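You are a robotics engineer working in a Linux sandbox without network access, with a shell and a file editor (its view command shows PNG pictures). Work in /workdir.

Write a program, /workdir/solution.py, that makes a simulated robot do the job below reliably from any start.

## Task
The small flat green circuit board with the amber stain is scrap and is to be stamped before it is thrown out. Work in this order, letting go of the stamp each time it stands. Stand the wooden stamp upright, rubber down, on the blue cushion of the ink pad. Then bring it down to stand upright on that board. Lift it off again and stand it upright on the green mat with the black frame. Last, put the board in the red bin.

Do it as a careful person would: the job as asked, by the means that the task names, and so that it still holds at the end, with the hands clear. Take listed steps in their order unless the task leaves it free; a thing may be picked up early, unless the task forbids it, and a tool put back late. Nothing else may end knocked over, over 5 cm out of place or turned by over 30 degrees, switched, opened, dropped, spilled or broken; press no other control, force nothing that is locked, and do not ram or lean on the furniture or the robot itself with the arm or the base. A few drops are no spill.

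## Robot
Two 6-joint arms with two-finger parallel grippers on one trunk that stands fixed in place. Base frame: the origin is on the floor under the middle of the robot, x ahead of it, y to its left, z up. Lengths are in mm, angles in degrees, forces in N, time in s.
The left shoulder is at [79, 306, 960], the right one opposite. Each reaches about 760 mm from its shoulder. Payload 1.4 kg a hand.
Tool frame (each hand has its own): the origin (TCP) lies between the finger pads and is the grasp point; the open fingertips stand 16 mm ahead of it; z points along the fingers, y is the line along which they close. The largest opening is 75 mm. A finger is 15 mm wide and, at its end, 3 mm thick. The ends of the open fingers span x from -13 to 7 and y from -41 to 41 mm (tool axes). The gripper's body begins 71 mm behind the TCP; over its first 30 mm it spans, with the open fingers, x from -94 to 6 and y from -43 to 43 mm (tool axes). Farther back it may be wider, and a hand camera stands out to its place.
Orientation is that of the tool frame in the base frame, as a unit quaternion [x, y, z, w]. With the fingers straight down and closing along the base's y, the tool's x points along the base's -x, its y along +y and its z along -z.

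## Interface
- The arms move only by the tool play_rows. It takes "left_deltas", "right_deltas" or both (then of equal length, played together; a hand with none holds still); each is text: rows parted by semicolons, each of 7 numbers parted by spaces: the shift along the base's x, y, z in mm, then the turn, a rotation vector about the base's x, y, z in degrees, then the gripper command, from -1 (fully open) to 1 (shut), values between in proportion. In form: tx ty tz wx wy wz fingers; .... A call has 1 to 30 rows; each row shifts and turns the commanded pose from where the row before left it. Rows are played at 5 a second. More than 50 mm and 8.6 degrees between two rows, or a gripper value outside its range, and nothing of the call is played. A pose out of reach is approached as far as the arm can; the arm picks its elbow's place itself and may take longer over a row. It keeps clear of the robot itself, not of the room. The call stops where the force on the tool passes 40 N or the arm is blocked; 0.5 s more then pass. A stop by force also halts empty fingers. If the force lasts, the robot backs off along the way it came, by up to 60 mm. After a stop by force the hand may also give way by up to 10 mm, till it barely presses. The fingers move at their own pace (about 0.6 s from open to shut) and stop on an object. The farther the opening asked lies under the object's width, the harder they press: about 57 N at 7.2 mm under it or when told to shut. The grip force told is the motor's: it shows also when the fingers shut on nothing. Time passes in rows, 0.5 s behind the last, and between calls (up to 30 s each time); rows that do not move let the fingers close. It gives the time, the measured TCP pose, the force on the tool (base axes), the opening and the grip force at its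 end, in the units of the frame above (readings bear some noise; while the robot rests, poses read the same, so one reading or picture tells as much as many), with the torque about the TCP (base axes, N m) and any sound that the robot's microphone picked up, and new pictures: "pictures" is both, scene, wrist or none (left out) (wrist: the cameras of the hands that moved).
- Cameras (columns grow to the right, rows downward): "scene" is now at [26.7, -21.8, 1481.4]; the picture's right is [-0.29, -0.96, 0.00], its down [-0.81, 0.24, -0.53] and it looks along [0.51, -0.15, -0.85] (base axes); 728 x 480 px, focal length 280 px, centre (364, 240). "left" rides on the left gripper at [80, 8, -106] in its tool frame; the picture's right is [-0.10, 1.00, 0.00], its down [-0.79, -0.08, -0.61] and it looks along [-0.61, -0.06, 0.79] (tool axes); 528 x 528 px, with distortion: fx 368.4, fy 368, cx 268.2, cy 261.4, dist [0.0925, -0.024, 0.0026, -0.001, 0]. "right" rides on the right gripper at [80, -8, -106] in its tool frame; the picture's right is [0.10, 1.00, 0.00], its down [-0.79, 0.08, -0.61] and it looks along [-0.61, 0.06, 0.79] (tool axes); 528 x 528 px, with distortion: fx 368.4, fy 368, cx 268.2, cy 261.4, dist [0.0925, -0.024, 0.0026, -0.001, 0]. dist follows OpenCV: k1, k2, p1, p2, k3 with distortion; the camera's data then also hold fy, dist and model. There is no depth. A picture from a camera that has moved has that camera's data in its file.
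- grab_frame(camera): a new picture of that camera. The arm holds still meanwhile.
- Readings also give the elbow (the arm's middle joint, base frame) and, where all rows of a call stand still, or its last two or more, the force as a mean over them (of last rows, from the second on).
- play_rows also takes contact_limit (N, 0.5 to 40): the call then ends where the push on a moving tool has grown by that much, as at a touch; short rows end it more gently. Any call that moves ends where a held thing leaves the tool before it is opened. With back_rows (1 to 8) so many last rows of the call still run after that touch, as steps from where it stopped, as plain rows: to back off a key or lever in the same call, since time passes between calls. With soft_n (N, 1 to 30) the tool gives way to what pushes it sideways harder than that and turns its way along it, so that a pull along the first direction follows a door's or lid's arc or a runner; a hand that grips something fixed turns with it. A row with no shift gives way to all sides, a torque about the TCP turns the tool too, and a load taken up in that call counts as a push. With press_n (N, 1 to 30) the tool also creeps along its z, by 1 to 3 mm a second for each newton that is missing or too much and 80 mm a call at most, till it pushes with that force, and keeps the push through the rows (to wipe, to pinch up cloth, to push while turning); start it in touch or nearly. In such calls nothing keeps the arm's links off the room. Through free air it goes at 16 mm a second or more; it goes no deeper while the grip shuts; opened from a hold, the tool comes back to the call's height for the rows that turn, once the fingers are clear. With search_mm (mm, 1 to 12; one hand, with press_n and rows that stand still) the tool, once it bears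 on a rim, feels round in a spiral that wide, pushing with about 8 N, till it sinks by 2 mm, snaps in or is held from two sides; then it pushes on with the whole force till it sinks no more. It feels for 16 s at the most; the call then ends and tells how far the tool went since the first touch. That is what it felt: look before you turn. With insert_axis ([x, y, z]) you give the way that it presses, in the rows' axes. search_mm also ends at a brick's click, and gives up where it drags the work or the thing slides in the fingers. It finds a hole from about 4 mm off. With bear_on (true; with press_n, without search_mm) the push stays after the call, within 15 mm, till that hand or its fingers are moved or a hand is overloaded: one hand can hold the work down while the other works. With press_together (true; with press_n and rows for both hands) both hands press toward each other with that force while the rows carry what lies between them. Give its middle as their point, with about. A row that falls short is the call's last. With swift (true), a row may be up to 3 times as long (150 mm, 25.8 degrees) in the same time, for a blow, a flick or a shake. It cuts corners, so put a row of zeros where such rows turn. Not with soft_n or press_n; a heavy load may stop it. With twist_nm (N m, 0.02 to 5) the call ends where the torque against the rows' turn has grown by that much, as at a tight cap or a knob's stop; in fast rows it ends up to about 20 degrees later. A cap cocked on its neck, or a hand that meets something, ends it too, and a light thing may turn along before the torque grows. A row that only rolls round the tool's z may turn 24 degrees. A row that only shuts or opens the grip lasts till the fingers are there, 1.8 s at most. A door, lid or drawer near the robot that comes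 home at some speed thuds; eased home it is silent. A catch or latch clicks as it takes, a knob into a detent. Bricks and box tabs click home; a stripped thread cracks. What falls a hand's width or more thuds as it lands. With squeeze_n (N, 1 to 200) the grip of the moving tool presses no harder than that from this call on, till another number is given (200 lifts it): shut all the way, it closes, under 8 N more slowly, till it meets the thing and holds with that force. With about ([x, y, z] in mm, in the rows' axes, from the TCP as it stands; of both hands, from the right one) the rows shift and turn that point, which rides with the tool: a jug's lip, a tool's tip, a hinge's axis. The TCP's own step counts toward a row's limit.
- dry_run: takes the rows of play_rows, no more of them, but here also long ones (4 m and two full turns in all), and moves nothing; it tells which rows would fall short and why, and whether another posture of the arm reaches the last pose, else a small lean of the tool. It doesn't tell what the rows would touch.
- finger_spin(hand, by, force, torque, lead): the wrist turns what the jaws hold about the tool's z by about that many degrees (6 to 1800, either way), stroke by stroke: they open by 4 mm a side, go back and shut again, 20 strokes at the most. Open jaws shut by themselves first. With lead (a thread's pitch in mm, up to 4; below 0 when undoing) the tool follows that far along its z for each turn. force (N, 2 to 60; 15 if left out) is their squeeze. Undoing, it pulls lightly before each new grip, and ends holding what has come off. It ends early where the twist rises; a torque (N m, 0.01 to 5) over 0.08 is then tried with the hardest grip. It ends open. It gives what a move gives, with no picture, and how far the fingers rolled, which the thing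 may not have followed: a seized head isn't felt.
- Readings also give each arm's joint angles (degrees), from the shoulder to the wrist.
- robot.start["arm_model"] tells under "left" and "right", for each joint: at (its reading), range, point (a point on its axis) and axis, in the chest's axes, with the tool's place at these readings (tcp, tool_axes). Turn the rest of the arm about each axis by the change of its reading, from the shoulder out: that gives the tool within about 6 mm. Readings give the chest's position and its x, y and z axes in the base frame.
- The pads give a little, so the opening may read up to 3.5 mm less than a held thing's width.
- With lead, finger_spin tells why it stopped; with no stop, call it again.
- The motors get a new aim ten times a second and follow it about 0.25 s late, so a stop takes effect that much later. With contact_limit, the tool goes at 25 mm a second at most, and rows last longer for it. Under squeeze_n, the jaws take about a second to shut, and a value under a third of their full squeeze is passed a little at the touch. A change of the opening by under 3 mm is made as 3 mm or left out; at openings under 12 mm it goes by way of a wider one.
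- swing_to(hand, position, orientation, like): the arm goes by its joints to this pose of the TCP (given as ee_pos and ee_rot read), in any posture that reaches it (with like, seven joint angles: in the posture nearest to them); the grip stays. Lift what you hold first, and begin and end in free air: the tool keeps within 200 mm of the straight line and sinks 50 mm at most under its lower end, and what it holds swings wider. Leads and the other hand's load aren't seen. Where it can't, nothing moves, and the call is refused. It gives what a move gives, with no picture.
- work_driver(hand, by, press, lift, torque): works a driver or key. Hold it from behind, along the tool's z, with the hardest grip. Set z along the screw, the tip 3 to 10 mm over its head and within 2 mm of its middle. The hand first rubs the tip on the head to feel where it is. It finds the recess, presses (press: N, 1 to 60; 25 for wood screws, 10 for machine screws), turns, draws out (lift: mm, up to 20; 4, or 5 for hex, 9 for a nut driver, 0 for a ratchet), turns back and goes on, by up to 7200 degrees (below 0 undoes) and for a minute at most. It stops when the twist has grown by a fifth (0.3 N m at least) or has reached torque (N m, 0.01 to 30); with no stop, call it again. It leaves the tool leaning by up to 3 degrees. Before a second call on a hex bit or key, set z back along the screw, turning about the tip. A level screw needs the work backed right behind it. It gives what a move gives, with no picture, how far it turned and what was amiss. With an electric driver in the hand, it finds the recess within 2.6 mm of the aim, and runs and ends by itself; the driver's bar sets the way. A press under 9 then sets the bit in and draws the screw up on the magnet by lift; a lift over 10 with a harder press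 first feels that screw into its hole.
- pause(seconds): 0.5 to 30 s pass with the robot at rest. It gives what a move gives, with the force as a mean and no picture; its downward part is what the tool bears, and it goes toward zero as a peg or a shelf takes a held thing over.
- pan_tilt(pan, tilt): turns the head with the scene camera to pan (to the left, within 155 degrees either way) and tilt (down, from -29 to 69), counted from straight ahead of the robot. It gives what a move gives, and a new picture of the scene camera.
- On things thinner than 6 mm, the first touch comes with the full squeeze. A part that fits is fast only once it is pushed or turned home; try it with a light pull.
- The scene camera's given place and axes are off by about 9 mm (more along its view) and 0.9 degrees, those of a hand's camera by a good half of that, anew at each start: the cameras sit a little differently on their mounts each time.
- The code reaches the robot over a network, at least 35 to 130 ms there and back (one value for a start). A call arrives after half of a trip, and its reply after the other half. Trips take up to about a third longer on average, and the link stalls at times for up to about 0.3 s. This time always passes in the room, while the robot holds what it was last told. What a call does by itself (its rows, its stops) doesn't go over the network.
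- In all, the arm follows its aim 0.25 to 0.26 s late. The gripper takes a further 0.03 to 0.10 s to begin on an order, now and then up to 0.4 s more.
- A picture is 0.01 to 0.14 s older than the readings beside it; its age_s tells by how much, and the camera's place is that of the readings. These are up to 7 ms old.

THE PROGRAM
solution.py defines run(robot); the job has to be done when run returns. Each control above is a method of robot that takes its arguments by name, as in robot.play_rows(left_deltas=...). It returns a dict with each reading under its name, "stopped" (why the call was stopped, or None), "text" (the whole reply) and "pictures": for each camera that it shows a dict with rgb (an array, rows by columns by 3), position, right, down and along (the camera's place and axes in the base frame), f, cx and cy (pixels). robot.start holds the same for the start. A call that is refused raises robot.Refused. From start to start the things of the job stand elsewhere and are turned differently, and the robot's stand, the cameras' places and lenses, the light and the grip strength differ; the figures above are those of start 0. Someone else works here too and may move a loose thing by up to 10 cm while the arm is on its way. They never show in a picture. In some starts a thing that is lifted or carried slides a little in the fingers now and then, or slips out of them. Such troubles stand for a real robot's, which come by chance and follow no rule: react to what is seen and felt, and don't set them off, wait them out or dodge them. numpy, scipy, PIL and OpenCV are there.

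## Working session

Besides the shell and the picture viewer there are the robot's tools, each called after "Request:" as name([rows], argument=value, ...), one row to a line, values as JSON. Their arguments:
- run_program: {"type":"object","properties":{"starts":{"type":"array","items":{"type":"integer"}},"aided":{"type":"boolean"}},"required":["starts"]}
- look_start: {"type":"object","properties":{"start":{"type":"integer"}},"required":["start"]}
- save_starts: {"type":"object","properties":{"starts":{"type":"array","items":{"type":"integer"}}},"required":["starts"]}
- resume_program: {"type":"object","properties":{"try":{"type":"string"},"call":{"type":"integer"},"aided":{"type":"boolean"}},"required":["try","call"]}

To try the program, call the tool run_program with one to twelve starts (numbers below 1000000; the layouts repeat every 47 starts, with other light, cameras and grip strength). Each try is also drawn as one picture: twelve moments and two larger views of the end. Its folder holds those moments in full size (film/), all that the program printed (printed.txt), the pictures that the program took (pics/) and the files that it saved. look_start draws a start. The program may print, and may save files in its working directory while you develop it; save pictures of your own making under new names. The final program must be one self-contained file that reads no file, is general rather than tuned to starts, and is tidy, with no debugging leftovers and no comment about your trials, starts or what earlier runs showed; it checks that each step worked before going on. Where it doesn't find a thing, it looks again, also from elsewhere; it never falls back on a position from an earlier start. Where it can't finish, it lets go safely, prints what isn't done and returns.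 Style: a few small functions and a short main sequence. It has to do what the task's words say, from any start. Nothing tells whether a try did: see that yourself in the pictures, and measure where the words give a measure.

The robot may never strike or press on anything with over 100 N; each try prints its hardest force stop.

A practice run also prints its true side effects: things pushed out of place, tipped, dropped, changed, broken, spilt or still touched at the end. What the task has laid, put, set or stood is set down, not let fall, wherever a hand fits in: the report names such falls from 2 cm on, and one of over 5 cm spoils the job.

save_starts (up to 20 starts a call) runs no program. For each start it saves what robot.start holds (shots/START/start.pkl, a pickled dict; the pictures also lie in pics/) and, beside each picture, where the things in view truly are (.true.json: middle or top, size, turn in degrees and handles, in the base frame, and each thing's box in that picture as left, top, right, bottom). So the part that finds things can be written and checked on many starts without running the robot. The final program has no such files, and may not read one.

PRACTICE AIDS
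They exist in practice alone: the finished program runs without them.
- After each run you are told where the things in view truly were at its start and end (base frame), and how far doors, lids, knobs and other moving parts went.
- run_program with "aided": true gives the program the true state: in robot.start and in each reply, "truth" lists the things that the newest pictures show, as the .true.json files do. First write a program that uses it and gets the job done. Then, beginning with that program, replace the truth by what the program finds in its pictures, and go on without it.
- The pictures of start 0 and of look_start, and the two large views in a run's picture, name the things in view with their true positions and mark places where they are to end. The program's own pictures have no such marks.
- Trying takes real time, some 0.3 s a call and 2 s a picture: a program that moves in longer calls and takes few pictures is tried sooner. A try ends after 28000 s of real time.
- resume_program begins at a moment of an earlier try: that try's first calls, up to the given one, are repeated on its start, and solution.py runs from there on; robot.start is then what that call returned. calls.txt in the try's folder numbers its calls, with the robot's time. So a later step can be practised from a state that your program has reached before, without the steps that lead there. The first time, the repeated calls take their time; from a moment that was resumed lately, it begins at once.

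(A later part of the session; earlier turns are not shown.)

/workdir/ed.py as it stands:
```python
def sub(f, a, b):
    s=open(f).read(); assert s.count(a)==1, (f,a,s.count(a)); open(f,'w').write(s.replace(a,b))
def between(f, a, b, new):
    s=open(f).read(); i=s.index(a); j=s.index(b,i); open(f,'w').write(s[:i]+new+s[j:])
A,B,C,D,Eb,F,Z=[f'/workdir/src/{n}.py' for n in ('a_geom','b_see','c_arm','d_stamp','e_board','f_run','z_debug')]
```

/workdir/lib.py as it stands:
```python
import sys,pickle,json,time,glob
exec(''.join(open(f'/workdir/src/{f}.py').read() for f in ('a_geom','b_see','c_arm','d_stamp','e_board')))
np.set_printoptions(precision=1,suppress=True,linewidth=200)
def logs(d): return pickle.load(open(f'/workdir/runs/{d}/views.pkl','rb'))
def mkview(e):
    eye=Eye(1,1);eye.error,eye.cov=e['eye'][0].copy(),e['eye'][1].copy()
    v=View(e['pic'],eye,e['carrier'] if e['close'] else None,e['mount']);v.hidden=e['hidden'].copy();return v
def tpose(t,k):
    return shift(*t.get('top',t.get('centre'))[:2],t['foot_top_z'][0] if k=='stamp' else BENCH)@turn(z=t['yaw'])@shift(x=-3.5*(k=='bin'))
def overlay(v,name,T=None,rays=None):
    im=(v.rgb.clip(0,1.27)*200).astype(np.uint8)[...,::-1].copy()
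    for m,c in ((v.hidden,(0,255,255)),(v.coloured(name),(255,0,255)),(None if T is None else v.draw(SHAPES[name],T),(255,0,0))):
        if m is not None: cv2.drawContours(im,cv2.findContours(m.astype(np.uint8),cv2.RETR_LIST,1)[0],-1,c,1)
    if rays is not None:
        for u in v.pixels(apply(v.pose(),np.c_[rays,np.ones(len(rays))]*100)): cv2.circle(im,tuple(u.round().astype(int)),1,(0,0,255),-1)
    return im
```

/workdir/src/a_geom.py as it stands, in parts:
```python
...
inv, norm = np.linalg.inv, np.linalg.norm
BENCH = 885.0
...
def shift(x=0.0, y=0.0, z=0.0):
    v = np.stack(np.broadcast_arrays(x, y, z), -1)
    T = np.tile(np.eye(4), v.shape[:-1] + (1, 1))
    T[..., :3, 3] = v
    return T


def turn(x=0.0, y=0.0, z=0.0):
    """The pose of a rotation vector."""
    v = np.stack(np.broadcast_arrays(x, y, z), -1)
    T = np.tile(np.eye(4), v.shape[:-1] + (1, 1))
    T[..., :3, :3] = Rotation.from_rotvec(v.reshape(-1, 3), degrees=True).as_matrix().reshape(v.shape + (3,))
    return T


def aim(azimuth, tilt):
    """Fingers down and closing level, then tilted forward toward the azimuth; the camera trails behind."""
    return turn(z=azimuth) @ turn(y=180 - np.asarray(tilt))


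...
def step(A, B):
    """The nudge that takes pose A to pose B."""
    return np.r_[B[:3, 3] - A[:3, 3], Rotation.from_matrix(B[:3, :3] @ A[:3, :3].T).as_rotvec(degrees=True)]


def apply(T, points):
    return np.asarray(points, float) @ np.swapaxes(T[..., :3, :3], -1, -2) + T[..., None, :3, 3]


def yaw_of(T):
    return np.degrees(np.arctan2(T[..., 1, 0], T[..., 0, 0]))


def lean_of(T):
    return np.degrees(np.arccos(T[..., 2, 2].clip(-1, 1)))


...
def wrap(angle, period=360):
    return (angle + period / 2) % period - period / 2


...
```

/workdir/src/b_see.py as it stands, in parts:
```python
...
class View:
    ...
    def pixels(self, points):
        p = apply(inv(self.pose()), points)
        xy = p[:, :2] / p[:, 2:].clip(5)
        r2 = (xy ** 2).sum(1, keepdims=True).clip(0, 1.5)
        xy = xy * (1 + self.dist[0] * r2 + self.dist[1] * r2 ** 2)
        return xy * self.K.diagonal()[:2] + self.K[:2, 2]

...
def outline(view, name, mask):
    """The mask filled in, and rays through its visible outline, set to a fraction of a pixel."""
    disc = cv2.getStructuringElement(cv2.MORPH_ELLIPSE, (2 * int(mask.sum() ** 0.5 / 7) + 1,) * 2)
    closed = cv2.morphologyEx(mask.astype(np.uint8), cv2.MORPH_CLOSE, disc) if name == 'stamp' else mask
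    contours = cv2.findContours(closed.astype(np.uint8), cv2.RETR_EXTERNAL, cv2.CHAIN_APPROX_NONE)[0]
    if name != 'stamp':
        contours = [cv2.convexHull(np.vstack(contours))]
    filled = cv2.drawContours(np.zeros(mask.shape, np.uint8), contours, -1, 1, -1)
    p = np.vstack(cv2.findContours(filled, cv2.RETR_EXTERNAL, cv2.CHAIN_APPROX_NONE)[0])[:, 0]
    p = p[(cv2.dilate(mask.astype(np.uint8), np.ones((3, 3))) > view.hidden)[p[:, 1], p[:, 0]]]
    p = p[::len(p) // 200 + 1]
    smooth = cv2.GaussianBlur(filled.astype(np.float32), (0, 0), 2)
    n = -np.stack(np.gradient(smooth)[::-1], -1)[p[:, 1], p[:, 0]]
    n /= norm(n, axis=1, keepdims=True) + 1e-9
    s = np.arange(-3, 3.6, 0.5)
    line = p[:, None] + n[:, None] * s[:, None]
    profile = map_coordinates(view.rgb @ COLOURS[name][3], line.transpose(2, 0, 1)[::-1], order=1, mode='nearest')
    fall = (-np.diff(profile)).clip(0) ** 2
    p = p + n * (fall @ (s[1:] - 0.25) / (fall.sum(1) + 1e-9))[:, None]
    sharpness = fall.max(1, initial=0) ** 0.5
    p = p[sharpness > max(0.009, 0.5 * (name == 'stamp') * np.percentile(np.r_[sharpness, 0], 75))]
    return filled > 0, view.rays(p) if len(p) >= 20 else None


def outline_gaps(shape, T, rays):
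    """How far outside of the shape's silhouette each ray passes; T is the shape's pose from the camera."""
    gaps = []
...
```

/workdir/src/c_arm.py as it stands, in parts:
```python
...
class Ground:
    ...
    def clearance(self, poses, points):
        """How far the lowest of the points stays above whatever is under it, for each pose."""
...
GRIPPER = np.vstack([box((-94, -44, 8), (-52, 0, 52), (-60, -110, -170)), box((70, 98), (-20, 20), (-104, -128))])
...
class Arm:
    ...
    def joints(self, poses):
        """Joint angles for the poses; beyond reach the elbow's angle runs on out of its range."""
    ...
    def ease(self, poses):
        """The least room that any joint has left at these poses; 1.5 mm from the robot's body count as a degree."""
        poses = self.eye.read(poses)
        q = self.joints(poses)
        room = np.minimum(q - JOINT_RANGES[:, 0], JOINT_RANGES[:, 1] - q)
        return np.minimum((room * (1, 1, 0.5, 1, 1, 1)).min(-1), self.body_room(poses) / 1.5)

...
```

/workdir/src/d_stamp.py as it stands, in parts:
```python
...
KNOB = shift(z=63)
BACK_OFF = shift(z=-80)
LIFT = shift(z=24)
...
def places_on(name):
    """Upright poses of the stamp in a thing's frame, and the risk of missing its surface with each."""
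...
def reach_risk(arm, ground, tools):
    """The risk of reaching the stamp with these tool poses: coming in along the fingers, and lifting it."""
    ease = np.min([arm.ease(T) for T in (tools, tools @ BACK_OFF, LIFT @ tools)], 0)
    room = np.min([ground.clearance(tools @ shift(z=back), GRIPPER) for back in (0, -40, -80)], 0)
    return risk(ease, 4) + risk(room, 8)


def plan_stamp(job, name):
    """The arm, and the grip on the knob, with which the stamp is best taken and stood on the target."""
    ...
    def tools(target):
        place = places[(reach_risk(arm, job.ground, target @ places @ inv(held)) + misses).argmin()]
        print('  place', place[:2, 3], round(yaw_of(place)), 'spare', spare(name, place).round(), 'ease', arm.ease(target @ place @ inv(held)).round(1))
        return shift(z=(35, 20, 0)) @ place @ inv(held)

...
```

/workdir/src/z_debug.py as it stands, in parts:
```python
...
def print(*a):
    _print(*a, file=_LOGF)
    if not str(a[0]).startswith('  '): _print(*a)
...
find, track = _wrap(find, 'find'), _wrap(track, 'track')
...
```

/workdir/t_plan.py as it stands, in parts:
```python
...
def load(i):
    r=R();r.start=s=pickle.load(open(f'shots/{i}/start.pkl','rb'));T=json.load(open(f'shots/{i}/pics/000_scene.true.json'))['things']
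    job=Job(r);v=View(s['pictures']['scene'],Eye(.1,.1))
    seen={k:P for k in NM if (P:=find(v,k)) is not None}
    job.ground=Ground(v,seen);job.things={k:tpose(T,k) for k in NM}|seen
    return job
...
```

```bash
cd /workdir && cat > t_band.py <<'E'
from lib import *
L={e['n']:e for e in logs('033_start92') if e['close'] and e['name']=='stamp'}
_o=outline;keep={}
def outline(view,name,mask):
    r=_o(view,name,mask);keep['r']=r[1];return r
ims=[]
for n in (119,202,215,228,230):
    e=L[n];v=mkview(e);T=track(v,'stamp',*e['args'])
    print(n,T[:3,3],e['args'][0][:3,3],lean_of(e['args'][0]),v.cost)
    u,w=v.pixels(apply(T,[[0,0,40]]))[0].astype(int)
    im=np.pad(overlay(v,'stamp',T,keep['r']),((100,100),(100,100),(0,0)))[w:w+200,u+30:u+170]
    ims.append(cv2.resize(im,None,fx=2,fy=2,interpolation=0))
    u,w=v.pixels(apply(e['T'],[[0,0,60]]))[0].astype(int)
    if n==202: print(v.hsv[w:w+36:2,u].round(2).tolist())
cv2.imwrite('/tmp/m.png',np.hstack(ims))
E
python3 t_band.py
```

```text
119 [499.3  92.6 889.5] [507.   97.9 887.9] 8.48445864225042 5.767365472478347Traceback (most recent call last):
  File "/workdir/t_band.py", line 11, in <module>
    im=np.pad(overlay(v,'stamp',T,keep['r']),((100,100),(100,100),(0,0)))[w:w+200,u+30:u+170]
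                                  ~~~~^^^^^
KeyError: 'r'
```

View /tmp/m.png

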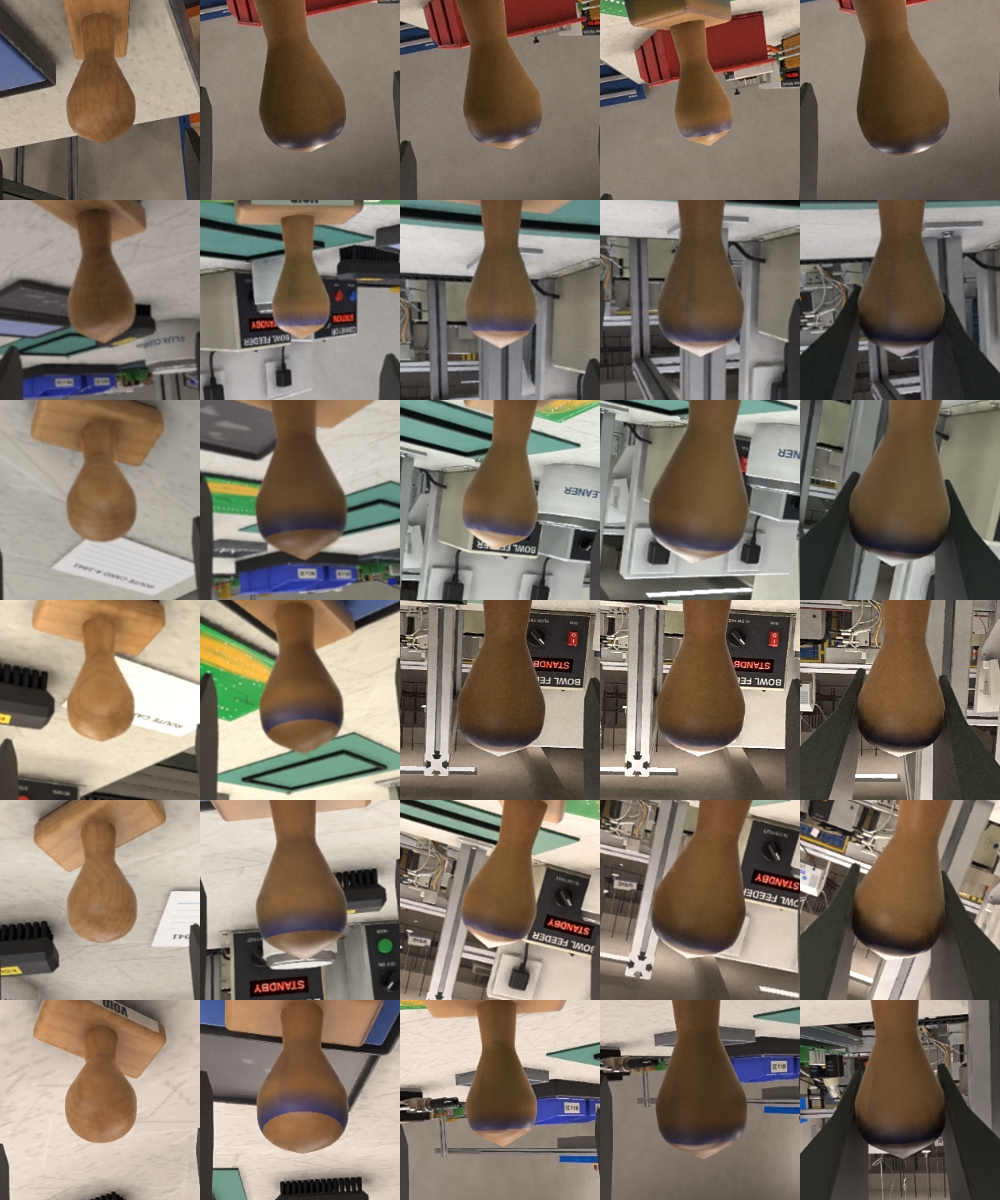

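```bash
cd /workdir && sed -i 's/^L={e/import lib\nL={e/; s/^ims=\[\]/lib.outline=outline;ims=[]/' t_band.py && python3 t_band.py
```

```text
119 [499.3  92.6 889.5] [507.   97.9 887.9] 8.48445864225042 5.767365472478347
202 [505.3  64.5 879.4] [509.9  84.7 886.6] 7.566422124733999 27.585931519067408
[[33.29999923706055, 0.6000000238418579, 0.4300000071525574], [33.90999984741211, 0.5899999737739563, 0.4300000071525574], [33.45000076293945, 0.5699999928474426, 0.4399999976158142], [35.34000015258789, 0.5600000023841858, 0.4399999976158142], [34.970001220703125, 0.5699999928474426, 0.4399999976158142], [33.72999954223633, 0.5600000023841858, 0.46000000834465027], [32.77000045776367, 0.5400000214576721, 0.47999998927116394], [31.350000381469727, 0.5299999713897705, 0.5099999904632568], [31.860000610351562, 0.5400000214576721, 0.5099999904632568], [31.5, 0.5299999713897705, 0.5], [28.68000030517578, 0.4699999988079071, 0.49000000953674316], [24.020000457763672, 0.38999998569488525, 0.46000000834465027], [16.239999771118164, 0.28999999165534973, 0.4300000071525574], [349.1499938964844, 0.17000000178813934, 0.41999998688697815], [286.69000244140625, 0.17000000178813934, 0.4300000071525574], [256.3999938964844, 0.25999999046325684, 0.5299999713897705], [262.69000244140625, 0.23000000417232513, 0.5299999713897705], [18.760000228881836, 0.25999999046325684, 0.7200000286102295]]
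215 [505.6  61.2 878.9] [509.8  84.8 886.7] 7.457118415355853 26.554521165484793
228 [505.1  63.2 879.6] [509.9  84.8 886.7] 7.654395299761037 25.85653630044782
230 [505.1  68.5 884.2] [505.1  63.2 879.6] 2.4362885601706323 18.08379335693922
```

View /tmp/m.png

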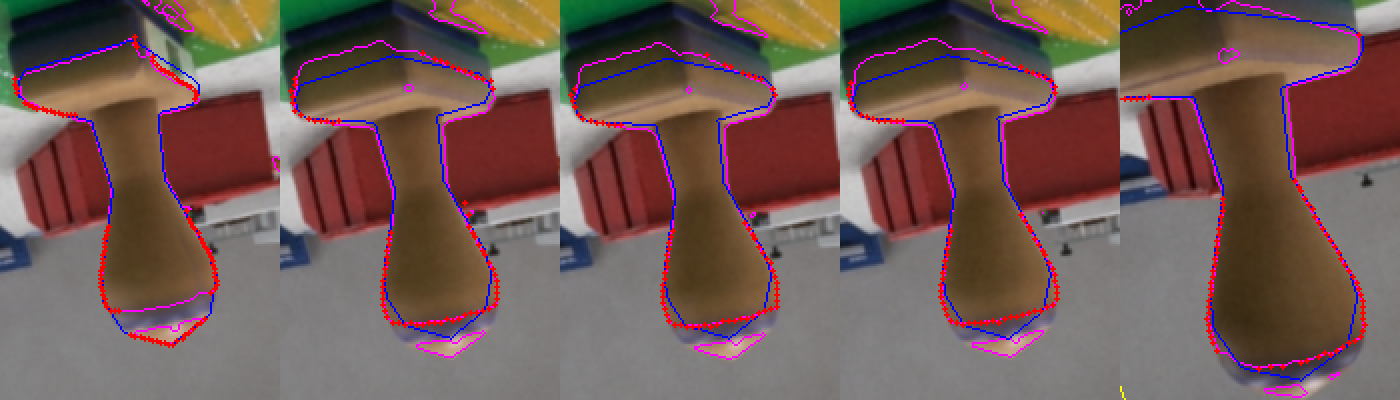

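```bash
cd /workdir && cp -r src src_v5 && python3 - <<'E'
from ed import *
sub(B,"""    sharpness = fall.max(1, initial=0) ** 0.5
    p = p[sharpness > max(0.009, 0.5 * (name == 'stamp') * np.percentile(np.r_[sharpness, 0], 75))]
""","""    sharpness = fall.max(1, initial=0) ** 0.5
    keep = sharpness > 0.009
    if name == 'stamp':  # where the wood fades into ink, the stamp doesn't end
        hue, saturation, _ = np.moveaxis(cv2.remap(view.hsv, (p[:, None] + n[:, None] * [[2], [4], [6]]).astype(np.float32), None, cv2.INTER_NEAREST), -1, 0) if len(p) else np.zeros((3, 0, 1))
        keep &= (sharpness > 0.5 * np.percentile(np.r_[sharpness, 0], 75)) & ~((abs(hue - 285) < 45) & (saturation > 0.1)).any(1)
    p = p[keep]
""")
E
cat > t_band2.py <<'E'
from lib import *
R=[]
for d in sorted(glob.glob('runs/03[23]*'))[int(sys.argv[1])::2]:
    L=logs(d[5:])
    for e in L:
        if e['name']=='stamp' and e['close'] and e['kind']=='track' and e['T'] is not None:
            v=mkview(e);T=track(v,'stamp',*e['args'])
            if T is None: print(d,e['n'],'None');continue
            s=step(e['T'],T);t=e['truth']['stamp']
            R.append(abs(s))
            if norm(s[:3])>3 or norm(s[3:])>3:
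                c=lambda T:np.r_[apply(T,[[0,0,39]])[0]-t['centre'],wrap(yaw_of(T)-t['yaw'],180),lean_of(T)]
                print(d[5:],e['n'],e['args'][1][0],'old',c(e['T']),'new',c(T),t['tilt'],round(v.cost,1))
print(len(R),np.percentile(R,(50,90),axis=0))
E
python3 t_band2.py 0 > /tmp/a.txt & python3 t_band2.py 1 > /tmp/b.txt; wait; cat /tmp/a.txt /tmp/b.txt
```

```text
033_start49 61 30 old [ 5.3 -0.8 -1.2  0.5  0.9] new [ 8.6  0.6 -2.9  0.3  0.9] 0 3.0
033_start61 49 6 old [0.4 1.8 1.5 1.3 1.6] new [ 1.8 -1.8 -0.9  0.4  0.5] 1 3.6
033_start92 202 30 old [  3.6 -24.1 -10.7   1.2   2.6] new [ 1.4 -5.4 -7.2 -2.7  2.7] 0 4.9
033_start92 215 30 old [  3.7 -26.9 -11.1   3.5   2.1] new [ 1.4 -5.7 -7.2 -3.4  3.6] 0 3.2
033_start92 228 30 old [  3.  -25.  -10.5   2.5   2.4] new [ 1.4 -6.6 -7.2 -3.5  3.9] 0 4.5
033_start92 230 30 old [  3.  -18.3  -5.8   5.9   1.6] new [ 2.5 -6.8 -4.4 -1.1  2.5] 0 2.8
147 [[0.  0.  0.  0.  0.  0. ]
 [0.6 0.5 0.4 0.3 0.2 0.3]]
131 [[0.  0.  0.  0.  0.  0. ]
 [0.4 0.1 0.2 0.1 0.2 0.3]]
```

```bash
cd /workdir && python3 - <<'E'
from ed import *
between(B,"    if name == 'stamp':  # where the wood fades","    p = p[keep]","""    if name == 'stamp':  # its outline doesn't run where the wood fades into ink
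        ink = (abs(view.hsv[..., 0] - 285) < 45) & (view.hsv[..., 1] > 0.1)
        keep &= ~np.any([map_coordinates(ink, (p + out * n).T[::-1], order=0) for out in (2, 4, 6)], 0)
        keep &= sharpness > 0.5 * np.percentile(np.r_[sharpness, 0], 75)
""")
E
sed -n 88,105p src/b_see.py; cat ed.py; python3 t_plan.py 0 > /tmp/a.txt & python3 t_plan.py 1 > /tmp/b.txt; wait; cat /tmp/a.txt /tmp/b.txt | sort -n
```

```text
    p = p[::len(p) // 200 + 1]
    smooth = cv2.GaussianBlur(filled.astype(np.float32), (0, 0), 2)
    n = -np.stack(np.gradient(smooth)[::-1], -1)[p[:, 1], p[:, 0]]
    n /= norm(n, axis=1, keepdims=True) + 1e-9
    s = np.arange(-3, 3.6, 0.5)
    line = p[:, None] + n[:, None] * s[:, None]
    profile = map_coordinates(view.rgb @ COLOURS[name][3], line.transpose(2, 0, 1)[::-1], order=1, mode='nearest')
    fall = (-np.diff(profile)).clip(0) ** 2
    p = p + n * (fall @ (s[1:] - 0.25) / (fall.sum(1) + 1e-9))[:, None]
    sharpness = fall.max(1, initial=0) ** 0.5
    keep = sharpness > 0.009
    if name == 'stamp':  # its outline doesn't run where the wood fades into ink
        ink = (abs(view.hsv[..., 0] - 285) < 45) & (view.hsv[..., 1] > 0.1)
        keep &= ~np.any([map_coordinates(ink, (p + out * n).T[::-1], order=0) for out in (2, 4, 6)], 0)
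        keep &= sharpness > 0.5 * np.percentile(np.r_[sharpness, 0], 75)
    p = p[keep]
    return filled > 0, view.rays(p) if len(p) >= 20 else None

def sub(f, a, b):
    s=open(f).read(); assert s.count(a)==1, (f,a,s.count(a)); open(f,'w').write(s.replace(a,b))
def between(f, a, b, new):
    s=open(f).read(); i=s.index(a); j=s.index(b,i); open(f,'w').write(s[:i]+new+s[j:])
A,B,C,D,Eb,F,Z=[f'/workdir/src/{n}.py' for n in ('a_geom','b_see','c_arm','d_stamp','e_board','f_run','z_debug')]
0 left 0.29 tilt 30 -2 | right 0.13 tilt 35 -2 | right 0.24 tilt 55 -2 0.7s
1 left 0.29 tilt 30 -2 | left 0.14 tilt 40 -2 | right 0.32 tilt 60 -2 0.7s
2 left 0.35 tilt 55 -2 | right 0.14 tilt 35 -2 | right 1.02 tilt 70 5 0.6s
3 left 0.24 tilt 25 -2 | right 0.13 tilt 40 -2 | right 0.26 tilt 60 -2 0.5s
4 left 0.26 tilt 30 -2 | right 0.14 tilt 40 -2 | right 0.23 tilt 50 -2 0.5s
5 left 0.25 tilt 25 -2 | right 0.16 tilt 35 -2 | right 0.2 tilt 55 -2 0.8s
6 left 0.3 tilt 35 -2 | left 0.15 tilt 35 -2 | right 0.29 tilt 60 -2 0.6s
7 left 0.3 tilt 30 -2 | left 0.11 tilt 25 -2 | left 0.22 tilt 60 -2 0.5s
8 left 0.24 tilt 25 -2 | right 0.15 tilt 30 -2 | right 0.28 tilt 60 -2 0.7s
9 left 0.37 tilt 50 -2 | right 0.18 tilt 50 -2 | right 1.48 tilt 70 5 0.6s
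10 left 0.28 tilt 25 -2 | left 0.17 tilt 45 -2 | right 0.31 tilt 60 -2 0.6s
11 left 0.25 tilt 25 -2 | left 0.13 tilt 25 -2 | right 0.36 tilt 60 -2 0.8s
12 left 0.24 tilt 25 -2 | right 0.18 tilt 45 -2 | right 0.33 tilt 60 -2 0.7s
13 left 0.31 tilt 35 -2 | right 0.17 tilt 40 -2 | right 0.24 tilt 55 -2 0.7s
14 left 0.3 tilt 30 -2 | left 0.09 tilt 25 -2 | right 0.3 tilt 60 -2 0.8s
15 left 0.26 tilt 25 -2 | left 0.19 tilt 45 -2 | right 0.36 tilt 60 -2 0.7s
16 left 0.28 tilt 35 -2 | left 0.18 tilt 40 -2 | right 0.21 tilt 55 -2 0.8s
17 left 0.28 tilt 30 -2 | right 0.11 tilt 30 -2 | right 0.18 tilt 55 -2 0.6s
18 left 0.23 tilt 25 -2 | left 0.1 tilt 25 -2 | right 0.21 tilt 60 -2 0.7s
19 left 0.24 tilt 25 -2 | right 0.17 tilt 40 -2 | right 0.27 tilt 55 -2 0.8s
20 left 0.27 tilt 30 -2 | left 0.13 tilt 35 -2 | right 0.41 tilt 60 -2 0.6s
21 left 0.3 tilt 30 -2 | right 0.16 tilt 35 -2 | right 0.29 tilt 60 -2 0.8s
22 left 0.26 tilt 30 -2 | left 0.19 tilt 50 -2 | right 0.3 tilt 60 -2 0.5s
23 left 0.26 tilt 25 -2 | left 0.15 tilt 30 -2 | right 0.24 tilt 60 -2 0.7s
24 left 0.27 tilt 25 -2 | right 0.14 tilt 35 -2 | right 0.33 tilt 60 -2 0.9s
25 left 0.31 tilt 35 -2 | left 0.13 tilt 30 -2 | right 0.35 tilt 60 -2 0.8s
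26 left 0.27 tilt 25 -2 | right 0.2 tilt 50 -2 | right 0.32 tilt 60 -2 0.7s
27 left 0.29 tilt 30 -2 | left 0.17 tilt 50 -2 | right 0.34 tilt 60 -2 0.7s
28 left 0.3 tilt 40 -2 | right 0.19 tilt 55 -2 | right 0.22 tilt 55 -2 0.6s
29 left 0.27 tilt 35 -2 | left 0.16 tilt 40 -2 | right 0.25 tilt 55 -2 0.7s
30 left 0.3 tilt 30 -2 | left 0.13 tilt 40 -2 | right 0.68 tilt 65 5 0.6s
31 left 0.31 tilt 40 -2 | right 0.14 tilt 35 -2 | right 0.24 tilt 55 -2 0.7s
32 left 0.24 tilt 25 -2 | left 0.09 tilt 25 -2 | right 0.52 tilt 65 -2 0.8s
33 left 0.32 tilt 35 -2 | left 0.12 tilt 35 -2 | right 0.54 tilt 65 5 0.8s
34 left 0.33 tilt 45 -2 | right 0.14 tilt 35 -2 | right 0.46 tilt 65 -2 0.6s
35 right 0.31 tilt 40 -2 | right 0.15 tilt 35 -2 | right 0.59 tilt 65 -2 0.8s
36 left 0.26 tilt 30 -2 | right 0.18 tilt 45 -2 | right 0.24 tilt 60 -2 0.7s
37 left 0.28 tilt 25 -2 | left 0.15 tilt 40 -2 | right 0.26 tilt 55 -2 0.8s
38 left 0.25 tilt 25 -2 | left 0.16 tilt 35 -2 | right 0.34 tilt 60 -2 0.8s
39 left 0.25 tilt 25 -2 | right 0.15 tilt 40 -2 | right 0.31 tilt 60 -2 0.7s
40 left 0.26 tilt 25 -2 | left 0.1 tilt 20 -2 | left 0.23 tilt 55 -2 0.4s
41 left 0.27 tilt 25 -2 | right 0.13 tilt 35 -2 | right 0.33 tilt 60 -2 0.7s
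42 left 0.27 tilt 25 -2 | left 0.1 tilt 25 -2 | right 0.35 tilt 65 -2 1.0s
43 left 0.29 tilt 30 -2 | right 0.13 tilt 30 -2 | right 0.3 tilt 60 -2 0.8s
44 left 0.24 tilt 25 -2 | left 0.15 tilt 30 -2 | left 0.4 tilt 60 -2 0.7s
45 left 0.3 tilt 35 -2 | left 0.15 tilt 35 -2 | left 2.17 tilt 73 5 0.7s
46 left 0.29 tilt 40 -2 | right 0.21 tilt 55 -2 | right 0.79 tilt 65 5 0.6s
```

```bash
cd /workdir && cat > t_ahead.py <<'E'
import t_plan as P
from t_plan import *
out=[]
P.print=lambda *a:out.append(a)
for i in (45,9,2,30,46,35,33,32,0):
    job=load(i);b=job.things['board'];res=[];t0=time.time()
    for yaw in range(0,180,15):
        job.things['stamp']=shift(*b[:2,3],BENCH+4)@turn(z=yaw);job.tried.clear()
        try: plan_stamp(job,'mat')
        except Trouble: pass
        a=out[-1];res.append(f'{a[3]}{(a[2] or "-")[0]}{a[5]}')
    print(i,b[:2,3],round(yaw_of(b)),job.things['mat'][:2,3],' '.join(res),round(time.time()-t0,1))
E
python3 t_ahead.py
```

```text
45 [503.4  88.8] 113 [801.8  88.3] 5.61l73 2.81l73 2.66l73 2.65l73 2.65l73 2.19l73 2.18l73 2.17l73 2.17l73 2.2l73 5.17l73 6.27l73 6.8
9 [ 536.7 -177.7] 82 [ 806.4 -176.3] 2.69r73 2.62r73 1.69r70 1.68r70 1.48r70 1.48r70 1.47r70 1.58r70 2.21r73 2.35r73 2.69r73 2.67r73 4.8
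2 [ 525.4 -210.8] 121 [ 787.5 -214.8] 1.18r70 1.2r70 1.12r70 1.01r70 0.92r70 0.91r70 0.9r70 0.92r70 1.01r70 1.12r70 1.22r70 1.18r70 4.7
30 [500.7 -38.8] 11 [704.5 -36.5] 0.68r65 0.69r65 0.67r65 0.63r65 0.61r60 0.6r60 0.6r60 0.6r65 0.61r65 0.62r65 0.66r60 0.68r65 4.9
46 [ 567.1 -114.5] 128 [726.9 -37.7] 0.88r65 0.85r65 0.79r65 0.76r65 0.75r65 0.75r65 0.74r65 0.79r65 0.85r65 0.79r65 0.78r65 0.83r65 3.6
35 [ 483.5 -231.5] 14 [ 761.3 -261.4] 0.58r65 0.59r65 0.59r65 0.56r65 0.51r65 0.48r65 0.48r65 0.5r65 0.55r65 0.58r65 0.6r65 0.58r65 4.6
33 [496.4   6.4] 65 [718.  -90.2] 0.59r65 0.6r65 0.61r65 0.58r65 0.57r65 0.53r65 0.52r65 0.53r65 0.54r65 0.58r65 0.59r65 0.6r65 5.4
32 [389.8  20.5] 6 [693.3  -1.7] 0.51r65 0.53l65 0.51r65 0.48r65 0.47r65 0.47r65 0.47r65 0.48r65 0.48l65 0.49l65 0.53r65 0.52r65 7.5
0 [ 469.2 -164.1] 110 [ 705.8 -201.9] 0.3r55 0.29r60 0.27r60 0.25r60 0.24r60 0.24r60 0.23r60 0.24r55 0.24r60 0.25r60 0.26r55 0.27r55 4.7
```

```bash
cd /workdir && cat > t_dec.py <<'E'
import t_plan as P
from t_plan import *
for i in (45,9):
    job=load(i);g=job.ground;g.stamp=None;m=job.things['mat'];print(i,m[:3,3],yaw_of(m),g.edge)
    arm=job.arms[i==9]
    places,misses=places_on('mat')
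    for tilt in (60,65,70,73,76,80):
      for spin in (0,45,90):
        grip=KNOB@aim(spin,tilt)@shift(-1,0,-5);tools=m@places@grip
        c=reach_risk(arm,g,tools)+misses;k=c.argmin();T=tools[k]
        print(tilt,spin,c[k].round(2),'place',places[k,:2,3],round(yaw_of(places[k])),'knob',(m@places[k])[:2,3],'ease',[arm.ease(x).round(1) for x in (T,T@BACK_OFF,LIFT@T)],'room',[g.clearance(T@shift(z=b),GRIPPER).round() for b in (0,-40,-80)],misses[k].round(2),arm.joints(T))
E
python3 t_dec.py | sed 's/np.float64//g'
```

```text
45 [801.8  88.3 884.9] 90.4762828609591 422.0
60 0 86.55 place [32.8 13. ] -90 knob [788.6 121. ] ease [(-16.1), (-4.7), (-17.8)] room [(37.0), (57.0), (77.0)] 0.49 [-16.6  85.9 -10.2  45.5 -14.7  -8.8]
60 45 61.72 place [32.8 13. ] -150 knob [788.6 121. ] ease [(-14.8), (5.0), (-16.5)] room [(37.0), (57.0), (77.0)] 0.41 [-13.6  84.6  -7.5  43.    0.8   0.4]
60 90 42.45 place [32.8 26. ] 180 knob [775.6 120.9] ease [(-13.2), (6.5), (-14.9)] room [(37.0), (57.0), (75.0)] 0.45 [-17.   82.8  -4.5  43.  -15.   -9. ]
65 0 29.94 place [32.8 13. ] -90 knob [788.6 121. ] ease [(-12.0), (12.3), (-13.5)] room [(24.0), (41.0), (58.0)] 0.49 [-16.9  83.3  -2.   34.9 -15.7  -7.6]
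65 45 21.28 place [32.8 13. ] -150 knob [788.6 121. ] ease [(-10.6), (15.7), (-12.1)] room [(24.0), (41.0), (58.0)] 0.41 [-13.6  81.9   0.8  32.5   0.8   0.3]
65 90 15.11 place [32.8 26. ] 180 knob [775.6 120.9] ease [(-9.2), (16.3), (-10.7)] room [(24.0), (41.0), (57.0)] 0.45 [-17.3  80.2   3.6  32.4 -16.   -7.8]
70 0 11.99 place [32.8 13. ] -90 knob [788.6 121. ] ease [(-8.3), (19.3), (-9.7)] room [(12.0), (26.0), (40.0)] 0.49 [-17.2  81.3   5.3  24.4 -16.5  -6.3]
70 45 8.59 place [32.8 13. ] -150 knob [788.6 121. ] ease [(-7.0), (21.9), (-8.3)] room [(12.0), (26.0), (40.0)] 0.41 [-13.6  79.9   8.1  22.1   0.9   0.3]
70 90 6.37 place [32.8 26. ] 180 knob [775.6 120.9] ease [(-5.6), (22.3), (-7.0)] room [(12.0), (26.0), (40.0)] 0.45 [-17.5  78.3  10.8  22.  -16.9  -6.4]
73 0 7.75 place [32.8 13. ] -90 knob [788.6 121. ] ease [(-6.4), (22.3), (-7.6)] room [(5.0), (17.0), (29.0)] 0.49 [-17.3  80.5   9.2  18.3 -17.   -5.4]
73 45 5.68 place [32.8 13. ] -150 knob [788.6 121. ] ease [(-5.0), (24.8), (-6.2)] room [(5.0), (17.0), (29.0)] 0.41 [-13.6  79.1  12.   16.1   0.9   0.2]
73 90 4.4 place [32.8 26. ] 180 knob [775.6 120.9] ease [(0.8), (25.1), (-4.9)] room [(5.0), (17.0), (29.0)] 0.45 [-17.7  73.2  23.5  11.3 -17.3  -5.5]
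76 0 5.92 place [32.8 13. ] -90 knob [788.6 121. ] ease [(-4.7), (24.9), (-5.8)] room [(-2.0), (8.0), (18.0)] 0.49 [-17.4  79.9  12.7  12.2 -17.3  -4.5]
76 45 4.6 place [32.8 13. ] -150 knob [788.6 121. ] ease [(2.9), (27.2), (-4.4)] room [(-2.0), (8.0), (18.0)] 0.41 [-13.6  72.5  27.8   3.8   0.9   0.2]
76 90 2.07 place [32.8 26. ] 180 knob [775.6 120.9] ease [(7.0), (27.5), (3.6)] room [(-1.0), (8.0), (18.0)] 0.45 [-17.8  68.3  36.    0.6 -17.7  -4.6]
80 0 4.84 place [32.8 13. ] -90 knob [788.6 121. ] ease [(5.2), (27.6), (1.5)] room [(-10.0), (-3.0), (4.0)] 0.49 [-17.6  72.   32.3  -3.7 -17.8  -3.3]
80 45 4.29 place [32.8 13. ] -150 knob [788.6 121. ] ease [(8.9), (29.8), (6.5)] room [(-10.0), (-3.0), (4.0)] 0.41 [-13.6  68.4  39.7  -7.9   0.9   0.1]
80 90 4.16 place [32.8 13. ] 170 knob [788.6 121. ] ease [(8.6), (29.6), (6.2)] room [(-10.0), (-3.0), (4.0)] 0.27 [-15.   68.6  39.1  -7.6  -5.3  -1. ]
9 [ 806.4 -176.3  884.9] 88.67426142379361 426.5
60 0 34.32 place [-32.8  13. ] -90 knob [ 792.6 -208.8] ease [(-12.4), (9.7), (-14.1)] room [(37.0), (57.0), (77.0)] 0.49 [ 8.8 82.  -2.8 41.2  8.7  5.1]
60 45 40.99 place [-32.8  13. ] -140 knob [ 792.6 -208.8] ease [(-13.1), (7.2), (-14.8)] room [(37.0), (57.0), (76.0)] 0.52 [ 9.8 82.7 -4.2 42.6 13.9  8.3]
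60 90 16.93 place [-32.8  26. ] 180 knob [ 779.6 -208.5] ease [(-9.5), (14.4), (-11.2)] room [(37.0), (57.0), (77.0)] 0.45 [ 9.  78.8  3.  38.7  8.9  5.3]
65 0 12.27 place [-32.8  13. ] -90 knob [ 792.6 -208.8] ease [(-8.3), (18.2), (-9.9)] room [(24.0), (41.0), (58.0)] 0.49 [ 9.  79.4  5.4 30.7  9.3  4.4]
65 45 14.65 place [-32.8  13. ] -140 knob [ 792.6 -208.8] ease [(-9.0), (16.7), (-10.6)] room [(24.0), (41.0), (58.0)] 0.52 [10.1 80.1  3.9 32.  14.8  7.1]
65 90 6.32 place [-32.8  26. ] 180 knob [ 779.6 -208.5] ease [(-5.5), (21.5), (-7.0)] room [(24.0), (41.0), (58.0)] 0.45 [ 9.2 76.3 11.  28.2  9.5  4.5]
70 0 5.28 place [-32.8  13. ] -90 knob [ 792.6 -208.8] ease [(-4.7), (23.9), (-6.1)] room [(12.0), (26.0), (40.0)] 0.49 [ 9.1 77.5 12.5 20.3  9.8  3.7]
70 45 6.23 place [-32.8  13. ] -140 knob [ 792.6 -208.8] ease [(-5.5), (22.6), (-6.8)] room [(12.0), (26.0), (39.0)] 0.52 [10.3 78.2 11.1 21.6 15.6  5.9]
70 90 1.2 place [-32.8  26. ] 180 knob [ 779.6 -208.5] ease [(7.0), (26.7), (2.6)] room [(12.0), (26.0), (40.0)] 0.45 [ 9.4 65.7 35.9  8.7 10.   3.7]
73 0 2.76 place [-32.8  13. ] -90 knob [ 792.6 -208.8] ease [(4.5), (26.6), (-2.2)] room [(5.0), (17.0), (29.0)] 0.49 [ 9.2 69.6 31.   6.8 10.1  3.2]
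73 45 4.36 place [-32.8  13. ] -140 knob [ 792.6 -208.8] ease [(1.5), (25.4), (-4.8)] room [(5.0), (17.0), (28.0)] 0.52 [10.5 72.5 25.  10.2 16.   5.1]
73 90 1.1 place [-32.8  26. ] 180 knob [ 779.6 -208.5] ease [(11.2), (29.2), (8.6)] room [(5.0), (17.0), (29.0)] 0.45 [ 9.5 62.7 44.4  0.2 10.3  3.2]
76 0 1.93 place [-32.8  13. ] -90 knob [ 792.6 -208.8] ease [(9.1), (28.9), (6.4)] room [(-2.0), (8.0), (18.0)] 0.49 [ 9.3 66.2 40.2 -2.2 10.3  2.7]
76 45 2.12 place [-32.8  13. ] -140 knob [ 792.6 -208.8] ease [(7.4), (27.7), (4.1)] room [(-2.0), (8.0), (17.0)] 0.52 [10.6 68.  36.7 -0.  16.4  4.3]
76 90 1.66 place [-32.8  13. ] -170 knob [ 792.6 -208.8] ease [(10.1), (29.6), (7.6)] room [(-2.0), (8.0), (18.0)] 0.27 [ 6.7 65.3 42.2 -3.4 -2.  -0.4]
80 0 4.2 place [-32.8   0. ] -80 knob [ 805.6 -209.1] ease [(8.5), (29.7), (6.1)] room [(-11.0), (-4.0), (3.0)] 0.21 [ 6.5 68.8 39.  -7.7 -2.2 -0.3]
80 45 4.22 place [-32.8   0. ] -130 knob [ 805.6 -209.1] ease [(8.4), (29.6), (5.9)] room [(-11.0), (-4.0), (3.0)] 0.23 [ 7.8 68.9 38.7 -7.5  4.1  0.8]
80 90 4.01 place [ 0. 13.] 180 knob [ 793.4 -176. ] ease [(10.2), (29.9), (8.1)] room [(-11.0), (-4.0), (3.0)] 0.13 [12.6 67.  42.4 -9.  13.7  2.5]
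```

```bash
cd /workdir && grep -h "out of reach, appr" runs/0[123]*/log.txt | cut -c1-250; grep -B8 -A8 "# 220" runs/033_start52/log.txt | cut -c1-220; sed -n '103,106p' runs/033_start92/calls.txt | cut -c1-400
```

```text
  # 172 play_rows None left hand out of reach, approached as far as the arm can: row 12 (row 12: joint 4 at its end (1 is at the shoulder); short by 9.0 mm and 3.0 degrees)
  # 180 play_rows None left hand out of reach, approached as far as the arm can: row 12 (row 12: joint 4 at its end (1 is at the shoulder); short by 14.0 mm and 4.0 degrees)
  # 171 play_rows None right hand out of reach, approached as far as the arm can: row 3 (row 3: the arm would meet the other arm; short by 5.0 mm and 0.0 degrees)
  # 185 play_rows None right hand out of reach, approached as far as the arm can: row 3 (row 3: the arm would meet the other arm; short by 5.0 mm and 0.0 degrees)
  # 199 play_rows None right hand out of reach, approached as far as the arm can: row 3 (row 3: the arm would meet the other arm; short by 4.0 mm and 0.0 degrees)
  # 213 play_rows None right hand out of reach, approached as far as the arm can: row 3 (row 3: the arm would meet the other arm; short by 6.0 mm and 1.0 degrees)
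  # 152 play_rows None right hand out of reach, approached as far as the arm can: row 1 (row 1: the arm would meet the robot's body; short by 7.0 mm and 4.0 degrees)
  # 155 play_rows None right hand out of reach, approached as far as the arm can: row 2 (row 2: the arm would meet the robot's body; short by 4.0 mm and 1.0 degrees)
  # 158 play_rows None right hand out of reach, approached as far as the arm can: row 2 (row 2: the arm would meet the robot's body; short by 4.0 mm and 1.0 degrees)
  # 161 play_rows None right hand out of reach, approached as far as the arm can: row 2 (row 2: the arm would meet the robot's body; short by 4.0 mm and 1.0 degrees)
  # 164 play_rows None right hand out of reach, approached as far as the arm can: row 2 (row 2: the arm would meet the robot's body; short by 4.0 mm and 1.0 degrees)
  # 167 play_rows None right hand out of reach, approached as far as the arm can: row 2 (row 2: the arm would meet the robot's body; short by 4.0 mm and 1.0 degrees)
  # 170 play_rows None right hand out of reach, approached as far as the arm can: row 2 (row 2: the arm would meet the robot's body; short by 4.0 mm and 1.0 degrees)
  # 173 play_rows None right hand out of reach, approached as far as the arm can: row 2 (row 2: the arm would meet the robot's body; short by 4.0 mm and 1.0 degrees)
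  # 176 play_rows None right hand out of reach, approached as far as the arm can: row 2 (row 2: the arm would meet the robot's body; short by 4.0 mm and 1.0 degrees)
  # 179 play_rows None right hand out of reach, approached as far as the arm can: row 2 (row 2: the arm would meet the robot's body; short by 4.0 mm and 1.0 degrees)
  # 233 play_rows None right hand out of reach, approached as far as the arm can: row 10 (row 10: the arm would meet the robot's body; short by 4.0 mm and 1.0 degrees)
  # 236 play_rows None right hand out of reach, approached as far as the arm can: row 3 (row 3: the arm would meet the robot's body; short by 8.0 mm and 3.0 degrees)
  # 238 play_rows None right hand out of reach, approached as far as the arm can: row 2 (row 2: the arm would meet the robot's body; short by 5.0 mm and 2.0 degrees)
  # 240 play_rows None right hand out of reach, approached as far as the arm can: row 2 (row 2: the arm would meet the robot's body; short by 5.0 mm and 2.0 degrees)
  # 242 play_rows None right hand out of reach, approached as far as the arm can: row 2 (row 2: the arm would meet the robot's body; short by 6.0 mm and 2.0 degrees)
  # 244 play_rows None right hand out of reach, approached as far as the arm can: row 2 (row 2: the arm would meet the robot's body; short by 5.0 mm and 2.0 degrees)
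  # 246 play_rows None right hand out of reach, approached as far as the arm can: row 2 (row 2: the arm would meet the robot's body; short by 5.0 mm and 2.0 degrees)
  # 248 play_rows None right hand out of reach, approached as far as the arm can: row 2 (row 2: the arm would meet the robot's body; short by 6.0 mm and 2.0 degrees)
  # 250 play_rows None right hand out of reach, approached as far as the arm can: row 2 (row 2: the arm would meet the robot's body; short by 5.0 mm and 2.0 degrees)
  # 252 play_rows None right hand out of reach, approached as far as the arm can: row 2 (row 2: the arm would meet the robot's body; short by 5.0 mm and 2.0 degrees)
  # 498 play_rows None right hand out of reach, approached as far as the arm can: row 2 (row 2: joint 4 at its end (1 is at the shoulder); short by 7.0 mm and 1.0 degrees)
  # 37 play_rows None left hand out of reach, approached as far as the arm can: row 5 (row 5: joint 4 at its end (1 is at the shoulder); short by 5.0 mm and 0.0 degrees)
  # 37 play_rows None left hand out of reach, approached as far as the arm can: row 5 (row 5: joint 4 at its end (1 is at the shoulder); short by 7.0 mm and 0.0 degrees)
  # 99 play_rows None left hand out of reach, approached as far as the arm can: row 1 (row 1: joint 6 at its end (1 is at the shoulder); short by 12.0 mm and 0.0 degrees)
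  # 171 play_rows None left hand out of reach, approached as far as the arm can: row 1 (row 1: joint 6 at its end (1 is at the shoulder); short by 4.0 mm and 1.0 degrees)
  # 212 play_rows None left hand out of reach, approached as far as the arm can: row 1 (row 1: joint 6 at its end (1 is at the shoulder); short by 6.0 mm and 1.0 degrees)
  # 220 play_rows None right hand out of reach, approached as far as the arm can: row 6 (row 6: joint 6 at its end (1 is at the shoulder); short by 8.0 mm and 0.0 degrees)
  # 222 play_rows None right hand out of reach, approached as far as the arm can: row 2 (row 2: joint 6 at its end (1 is at the shoulder); short by 11.0 mm and 0.0 degrees)
  # 105 play_rows None left hand out of reach, approached as far as the arm can: row 2 (row 2: the arm is stretched; short by 9.0 mm and 0.0 degrees)
   * [([408.0, -538.0, 925.0], -108.0, 27, [887.0, 963.0]), ([402.0, -559.0, 907.0], -108.0, 0, [885.0, 929.0])]
   > 217 follow move touch_down [ 408.3 -471.5  941.7] lag [ 4.8  0.2  8.9 -0.6 -1.6  0.4] F [-0.4  1.2  3.8] w 3.6
   * [([411.0, -540.0, 925.0], -108.0, 25, [888.0, 961.0]), ([405.0, -561.0, 907.0], -108.0, 0, [885.0, 929.0])]
  heights -7.609863618233703 -4.676796195124211
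   > 218 follow relax seat_board [ 408.4 -470.6  942. ] lag [ 0.1  0.9  0.3 -0.1 -0.1  0.2] F [-0.5 -0.3  0.5] w 3.6
   * [([410.0, -540.0, 925.0], -108.0, 25, [888.0, 961.0]), ([405.0, -561.0, 907.0], -108.0, 0, [885.0, 929.0])]
   > 219 grip seat_board bin_board [ 408.4 -470.5  941.9] lag [ 0.1  1.   0.2 -0.1 -0.1  0.2] F [ 0.1 -0.3  1.5] w 16.2
   * [([410.0, -540.0, 925.0], -108.0, 25, [888.0, 961.0]), ([405.0, -561.0, 907.0], -108.0, 0, [885.0, 929.0])]
  # 220 play_rows None right hand out of reach, approached as far as the arm can: row 6 (row 6: joint 6 at its end (1 is at the shoulder); short by 8.0 mm and 0.0 degrees)
   > 220 follow move seat_board [ 399.2 -445.9  953.4] lag [ 10.9 -26.3 -13.2  -0.1  -0.    0.6] F [ 2.4 -0.7 -0.7] w 16.2
   * [([410.0, -540.0, 925.0], -108.0, 25, [888.0, 961.0]), ([405.0, -561.0, 907.0], -108.0, 0, [885.0, 929.0])]
Setback: the right arm stopped: out of reach.
   > 221 grip let_go let_go [ 397.1 -445.6  951.6] lag [-2.1  0.3 -1.8  0.1  0.6  0. ] F [2.6 0.1 0.2] w 75.1
  # 222 play_rows None right hand out of reach, approached as far as the arm can: row 2 (row 2: joint 6 at its end (1 is at the shoulder); short by 11.0 mm and 0.0 degrees)
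   > 222 follow let_go let_go [ 396.6 -443.2  952.3] lag [ 16.1 -49.  -40.1  -0.    1.    0.2] F [ 0.6 -1.3 -2.5] w 75.1
   > 224 follow travel park [ 190.8 -530.3 1076.2] lag [ 0.8 -0.3  5.4  0.4 -1.1 -0.5] F [-0.3  0.4 -1.3] w 75.1
  green 1034 3656 1103
103 167.9 s dry_run
104 172.1 s play_rows
105 173.0 s play_rows
106 173.1 s dry_run
```

```bash
cd /workdir && sed -i "s/job=load(i);b=/job=load(i);T=json.load(open(f'shots\/{i}\/pics\/000_scene.true.json'))['things'];job.things={k:tpose(T,k) for k in NM};b=/; s/(45,9,2,30,46,35,33,32,0)/(45,9,2)/" t_ahead.py && python3 t_ahead.py; python3 -c "
import pickle
s=pickle.load(open('shots/0/start.pkl','rb'))
for j in s['arm_model']['left']['joints']: print(j)
" 2>&1 | cut -c1-200; grep -h "^  plan mat\|^  place\|TRUE mat" runs/0[12]*_start{2,9,45}/log.txt runs/033_start{49,56}/log.txt | head -60
```

```text
45 [494.  99.] 113 [790. 100.] 2.01l73 1.71l70 1.5l70 1.49l70 1.31l70 1.3l70 1.29l70 1.29l70 1.29l70 1.31l70 1.79l73 1.95l73 6.4
9 [ 524. -199.] 83 [ 790. -200.] 1.25r70 1.24r70 1.08r70 1.02r70 1.0r70 1.0r70 1.01r70 1.01r70 1.01r70 1.07r70 1.19r70 1.25r70 4.8
2 [ 531. -200.] -58 [ 790. -200.] 1.25r70 1.28r70 1.22r70 1.21r70 1.08r70 1.02r70 1.0r70 1.06r70 1.18r70 1.36r70 1.44r70 1.31r70 4.5
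Traceback (most recent call last):
  File "<string>", line 4, in <module>
    for j in s['arm_model']['left']['joints']: print(j)
             ~~~~~~~~~~~~~~~~~~~~~~^^^^^^^^^^
KeyError: 'joints'
  plan mat right 1.82 tilt 70
  plan mat right 1.77 tilt 70
  plan mat right 1.82 tilt 70
  plan mat right 1.77 tilt 70
  plan mat right 1.77 tilt 70
  place [0. 0.] 0 spare 16.0 ease 27.9
  place [0. 0.] 0 spare 35.0 ease 29.3
  plan mat right 1.13 tilt 70 5
  place [-32.8  13. ] 30 spare 11.0 ease 11.2
  plan mat right 1.91 tilt 70
  plan mat right 1.91 tilt 70
  plan mat right 1.92 tilt 70
  plan mat right 1.92 tilt 70
  plan mat right 1.92 tilt 70
  place [0. 0.] 180 spare 16.0 ease 26.3
  place [0. 0.] 0 spare 35.0 ease 34.0
  plan mat right 1.12 tilt 70 5
  plan mat right 1.12 tilt 70 5
  place [0. 0.] 0 spare 37.0 ease 10.2
  plan mat left 7.07 tilt 70
  plan mat left 7.07 tilt 70
  plan mat left 7.05 tilt 70
  plan mat left 7.07 tilt 70
  plan mat left 7.09 tilt 70
  place [0. 0.] 0 spare 16.0 ease 21.0
  place [0. 0.] 180 spare 35.0 ease 31.3
  plan mat left 1.5 tilt 73 5
  place [32.8 13. ] 0 spare 19.0 ease 12.3
  place [0. 0.] 0 spare 16.0 ease 21.3
  place [0. 0.] 180 spare 35.0 ease 30.3
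  plan mat left 1.51 tilt 73 5
  place [ 0. 13.] 0 spare 24.0 ease 12.1
  TRUE mat spare 19.0 tilt 0
  place [0. 0.] 0 spare 16.0 ease 21.5
  place [0. 0.] 0 spare 35.0 ease 26.5
  plan mat right 1.27 tilt 70 5
  place [-32.8  13. ] 30 spare 11.0 ease 7.2
  TRUE mat spare 11.0 tilt 0
  TRUE mat spare 11.0 tilt 0
  place [0. 0.] 180 spare 16.0 ease 24.9
  place [0. 0.] 0 spare 35.0 ease 35.1
  plan mat right 1.05 tilt 65 5
  place [ 0. 13.] 0 spare 24.0 ease 13.6
  TRUE mat spare 26.0 tilt 0
  TRUE mat spare 26.0 tilt 0
```

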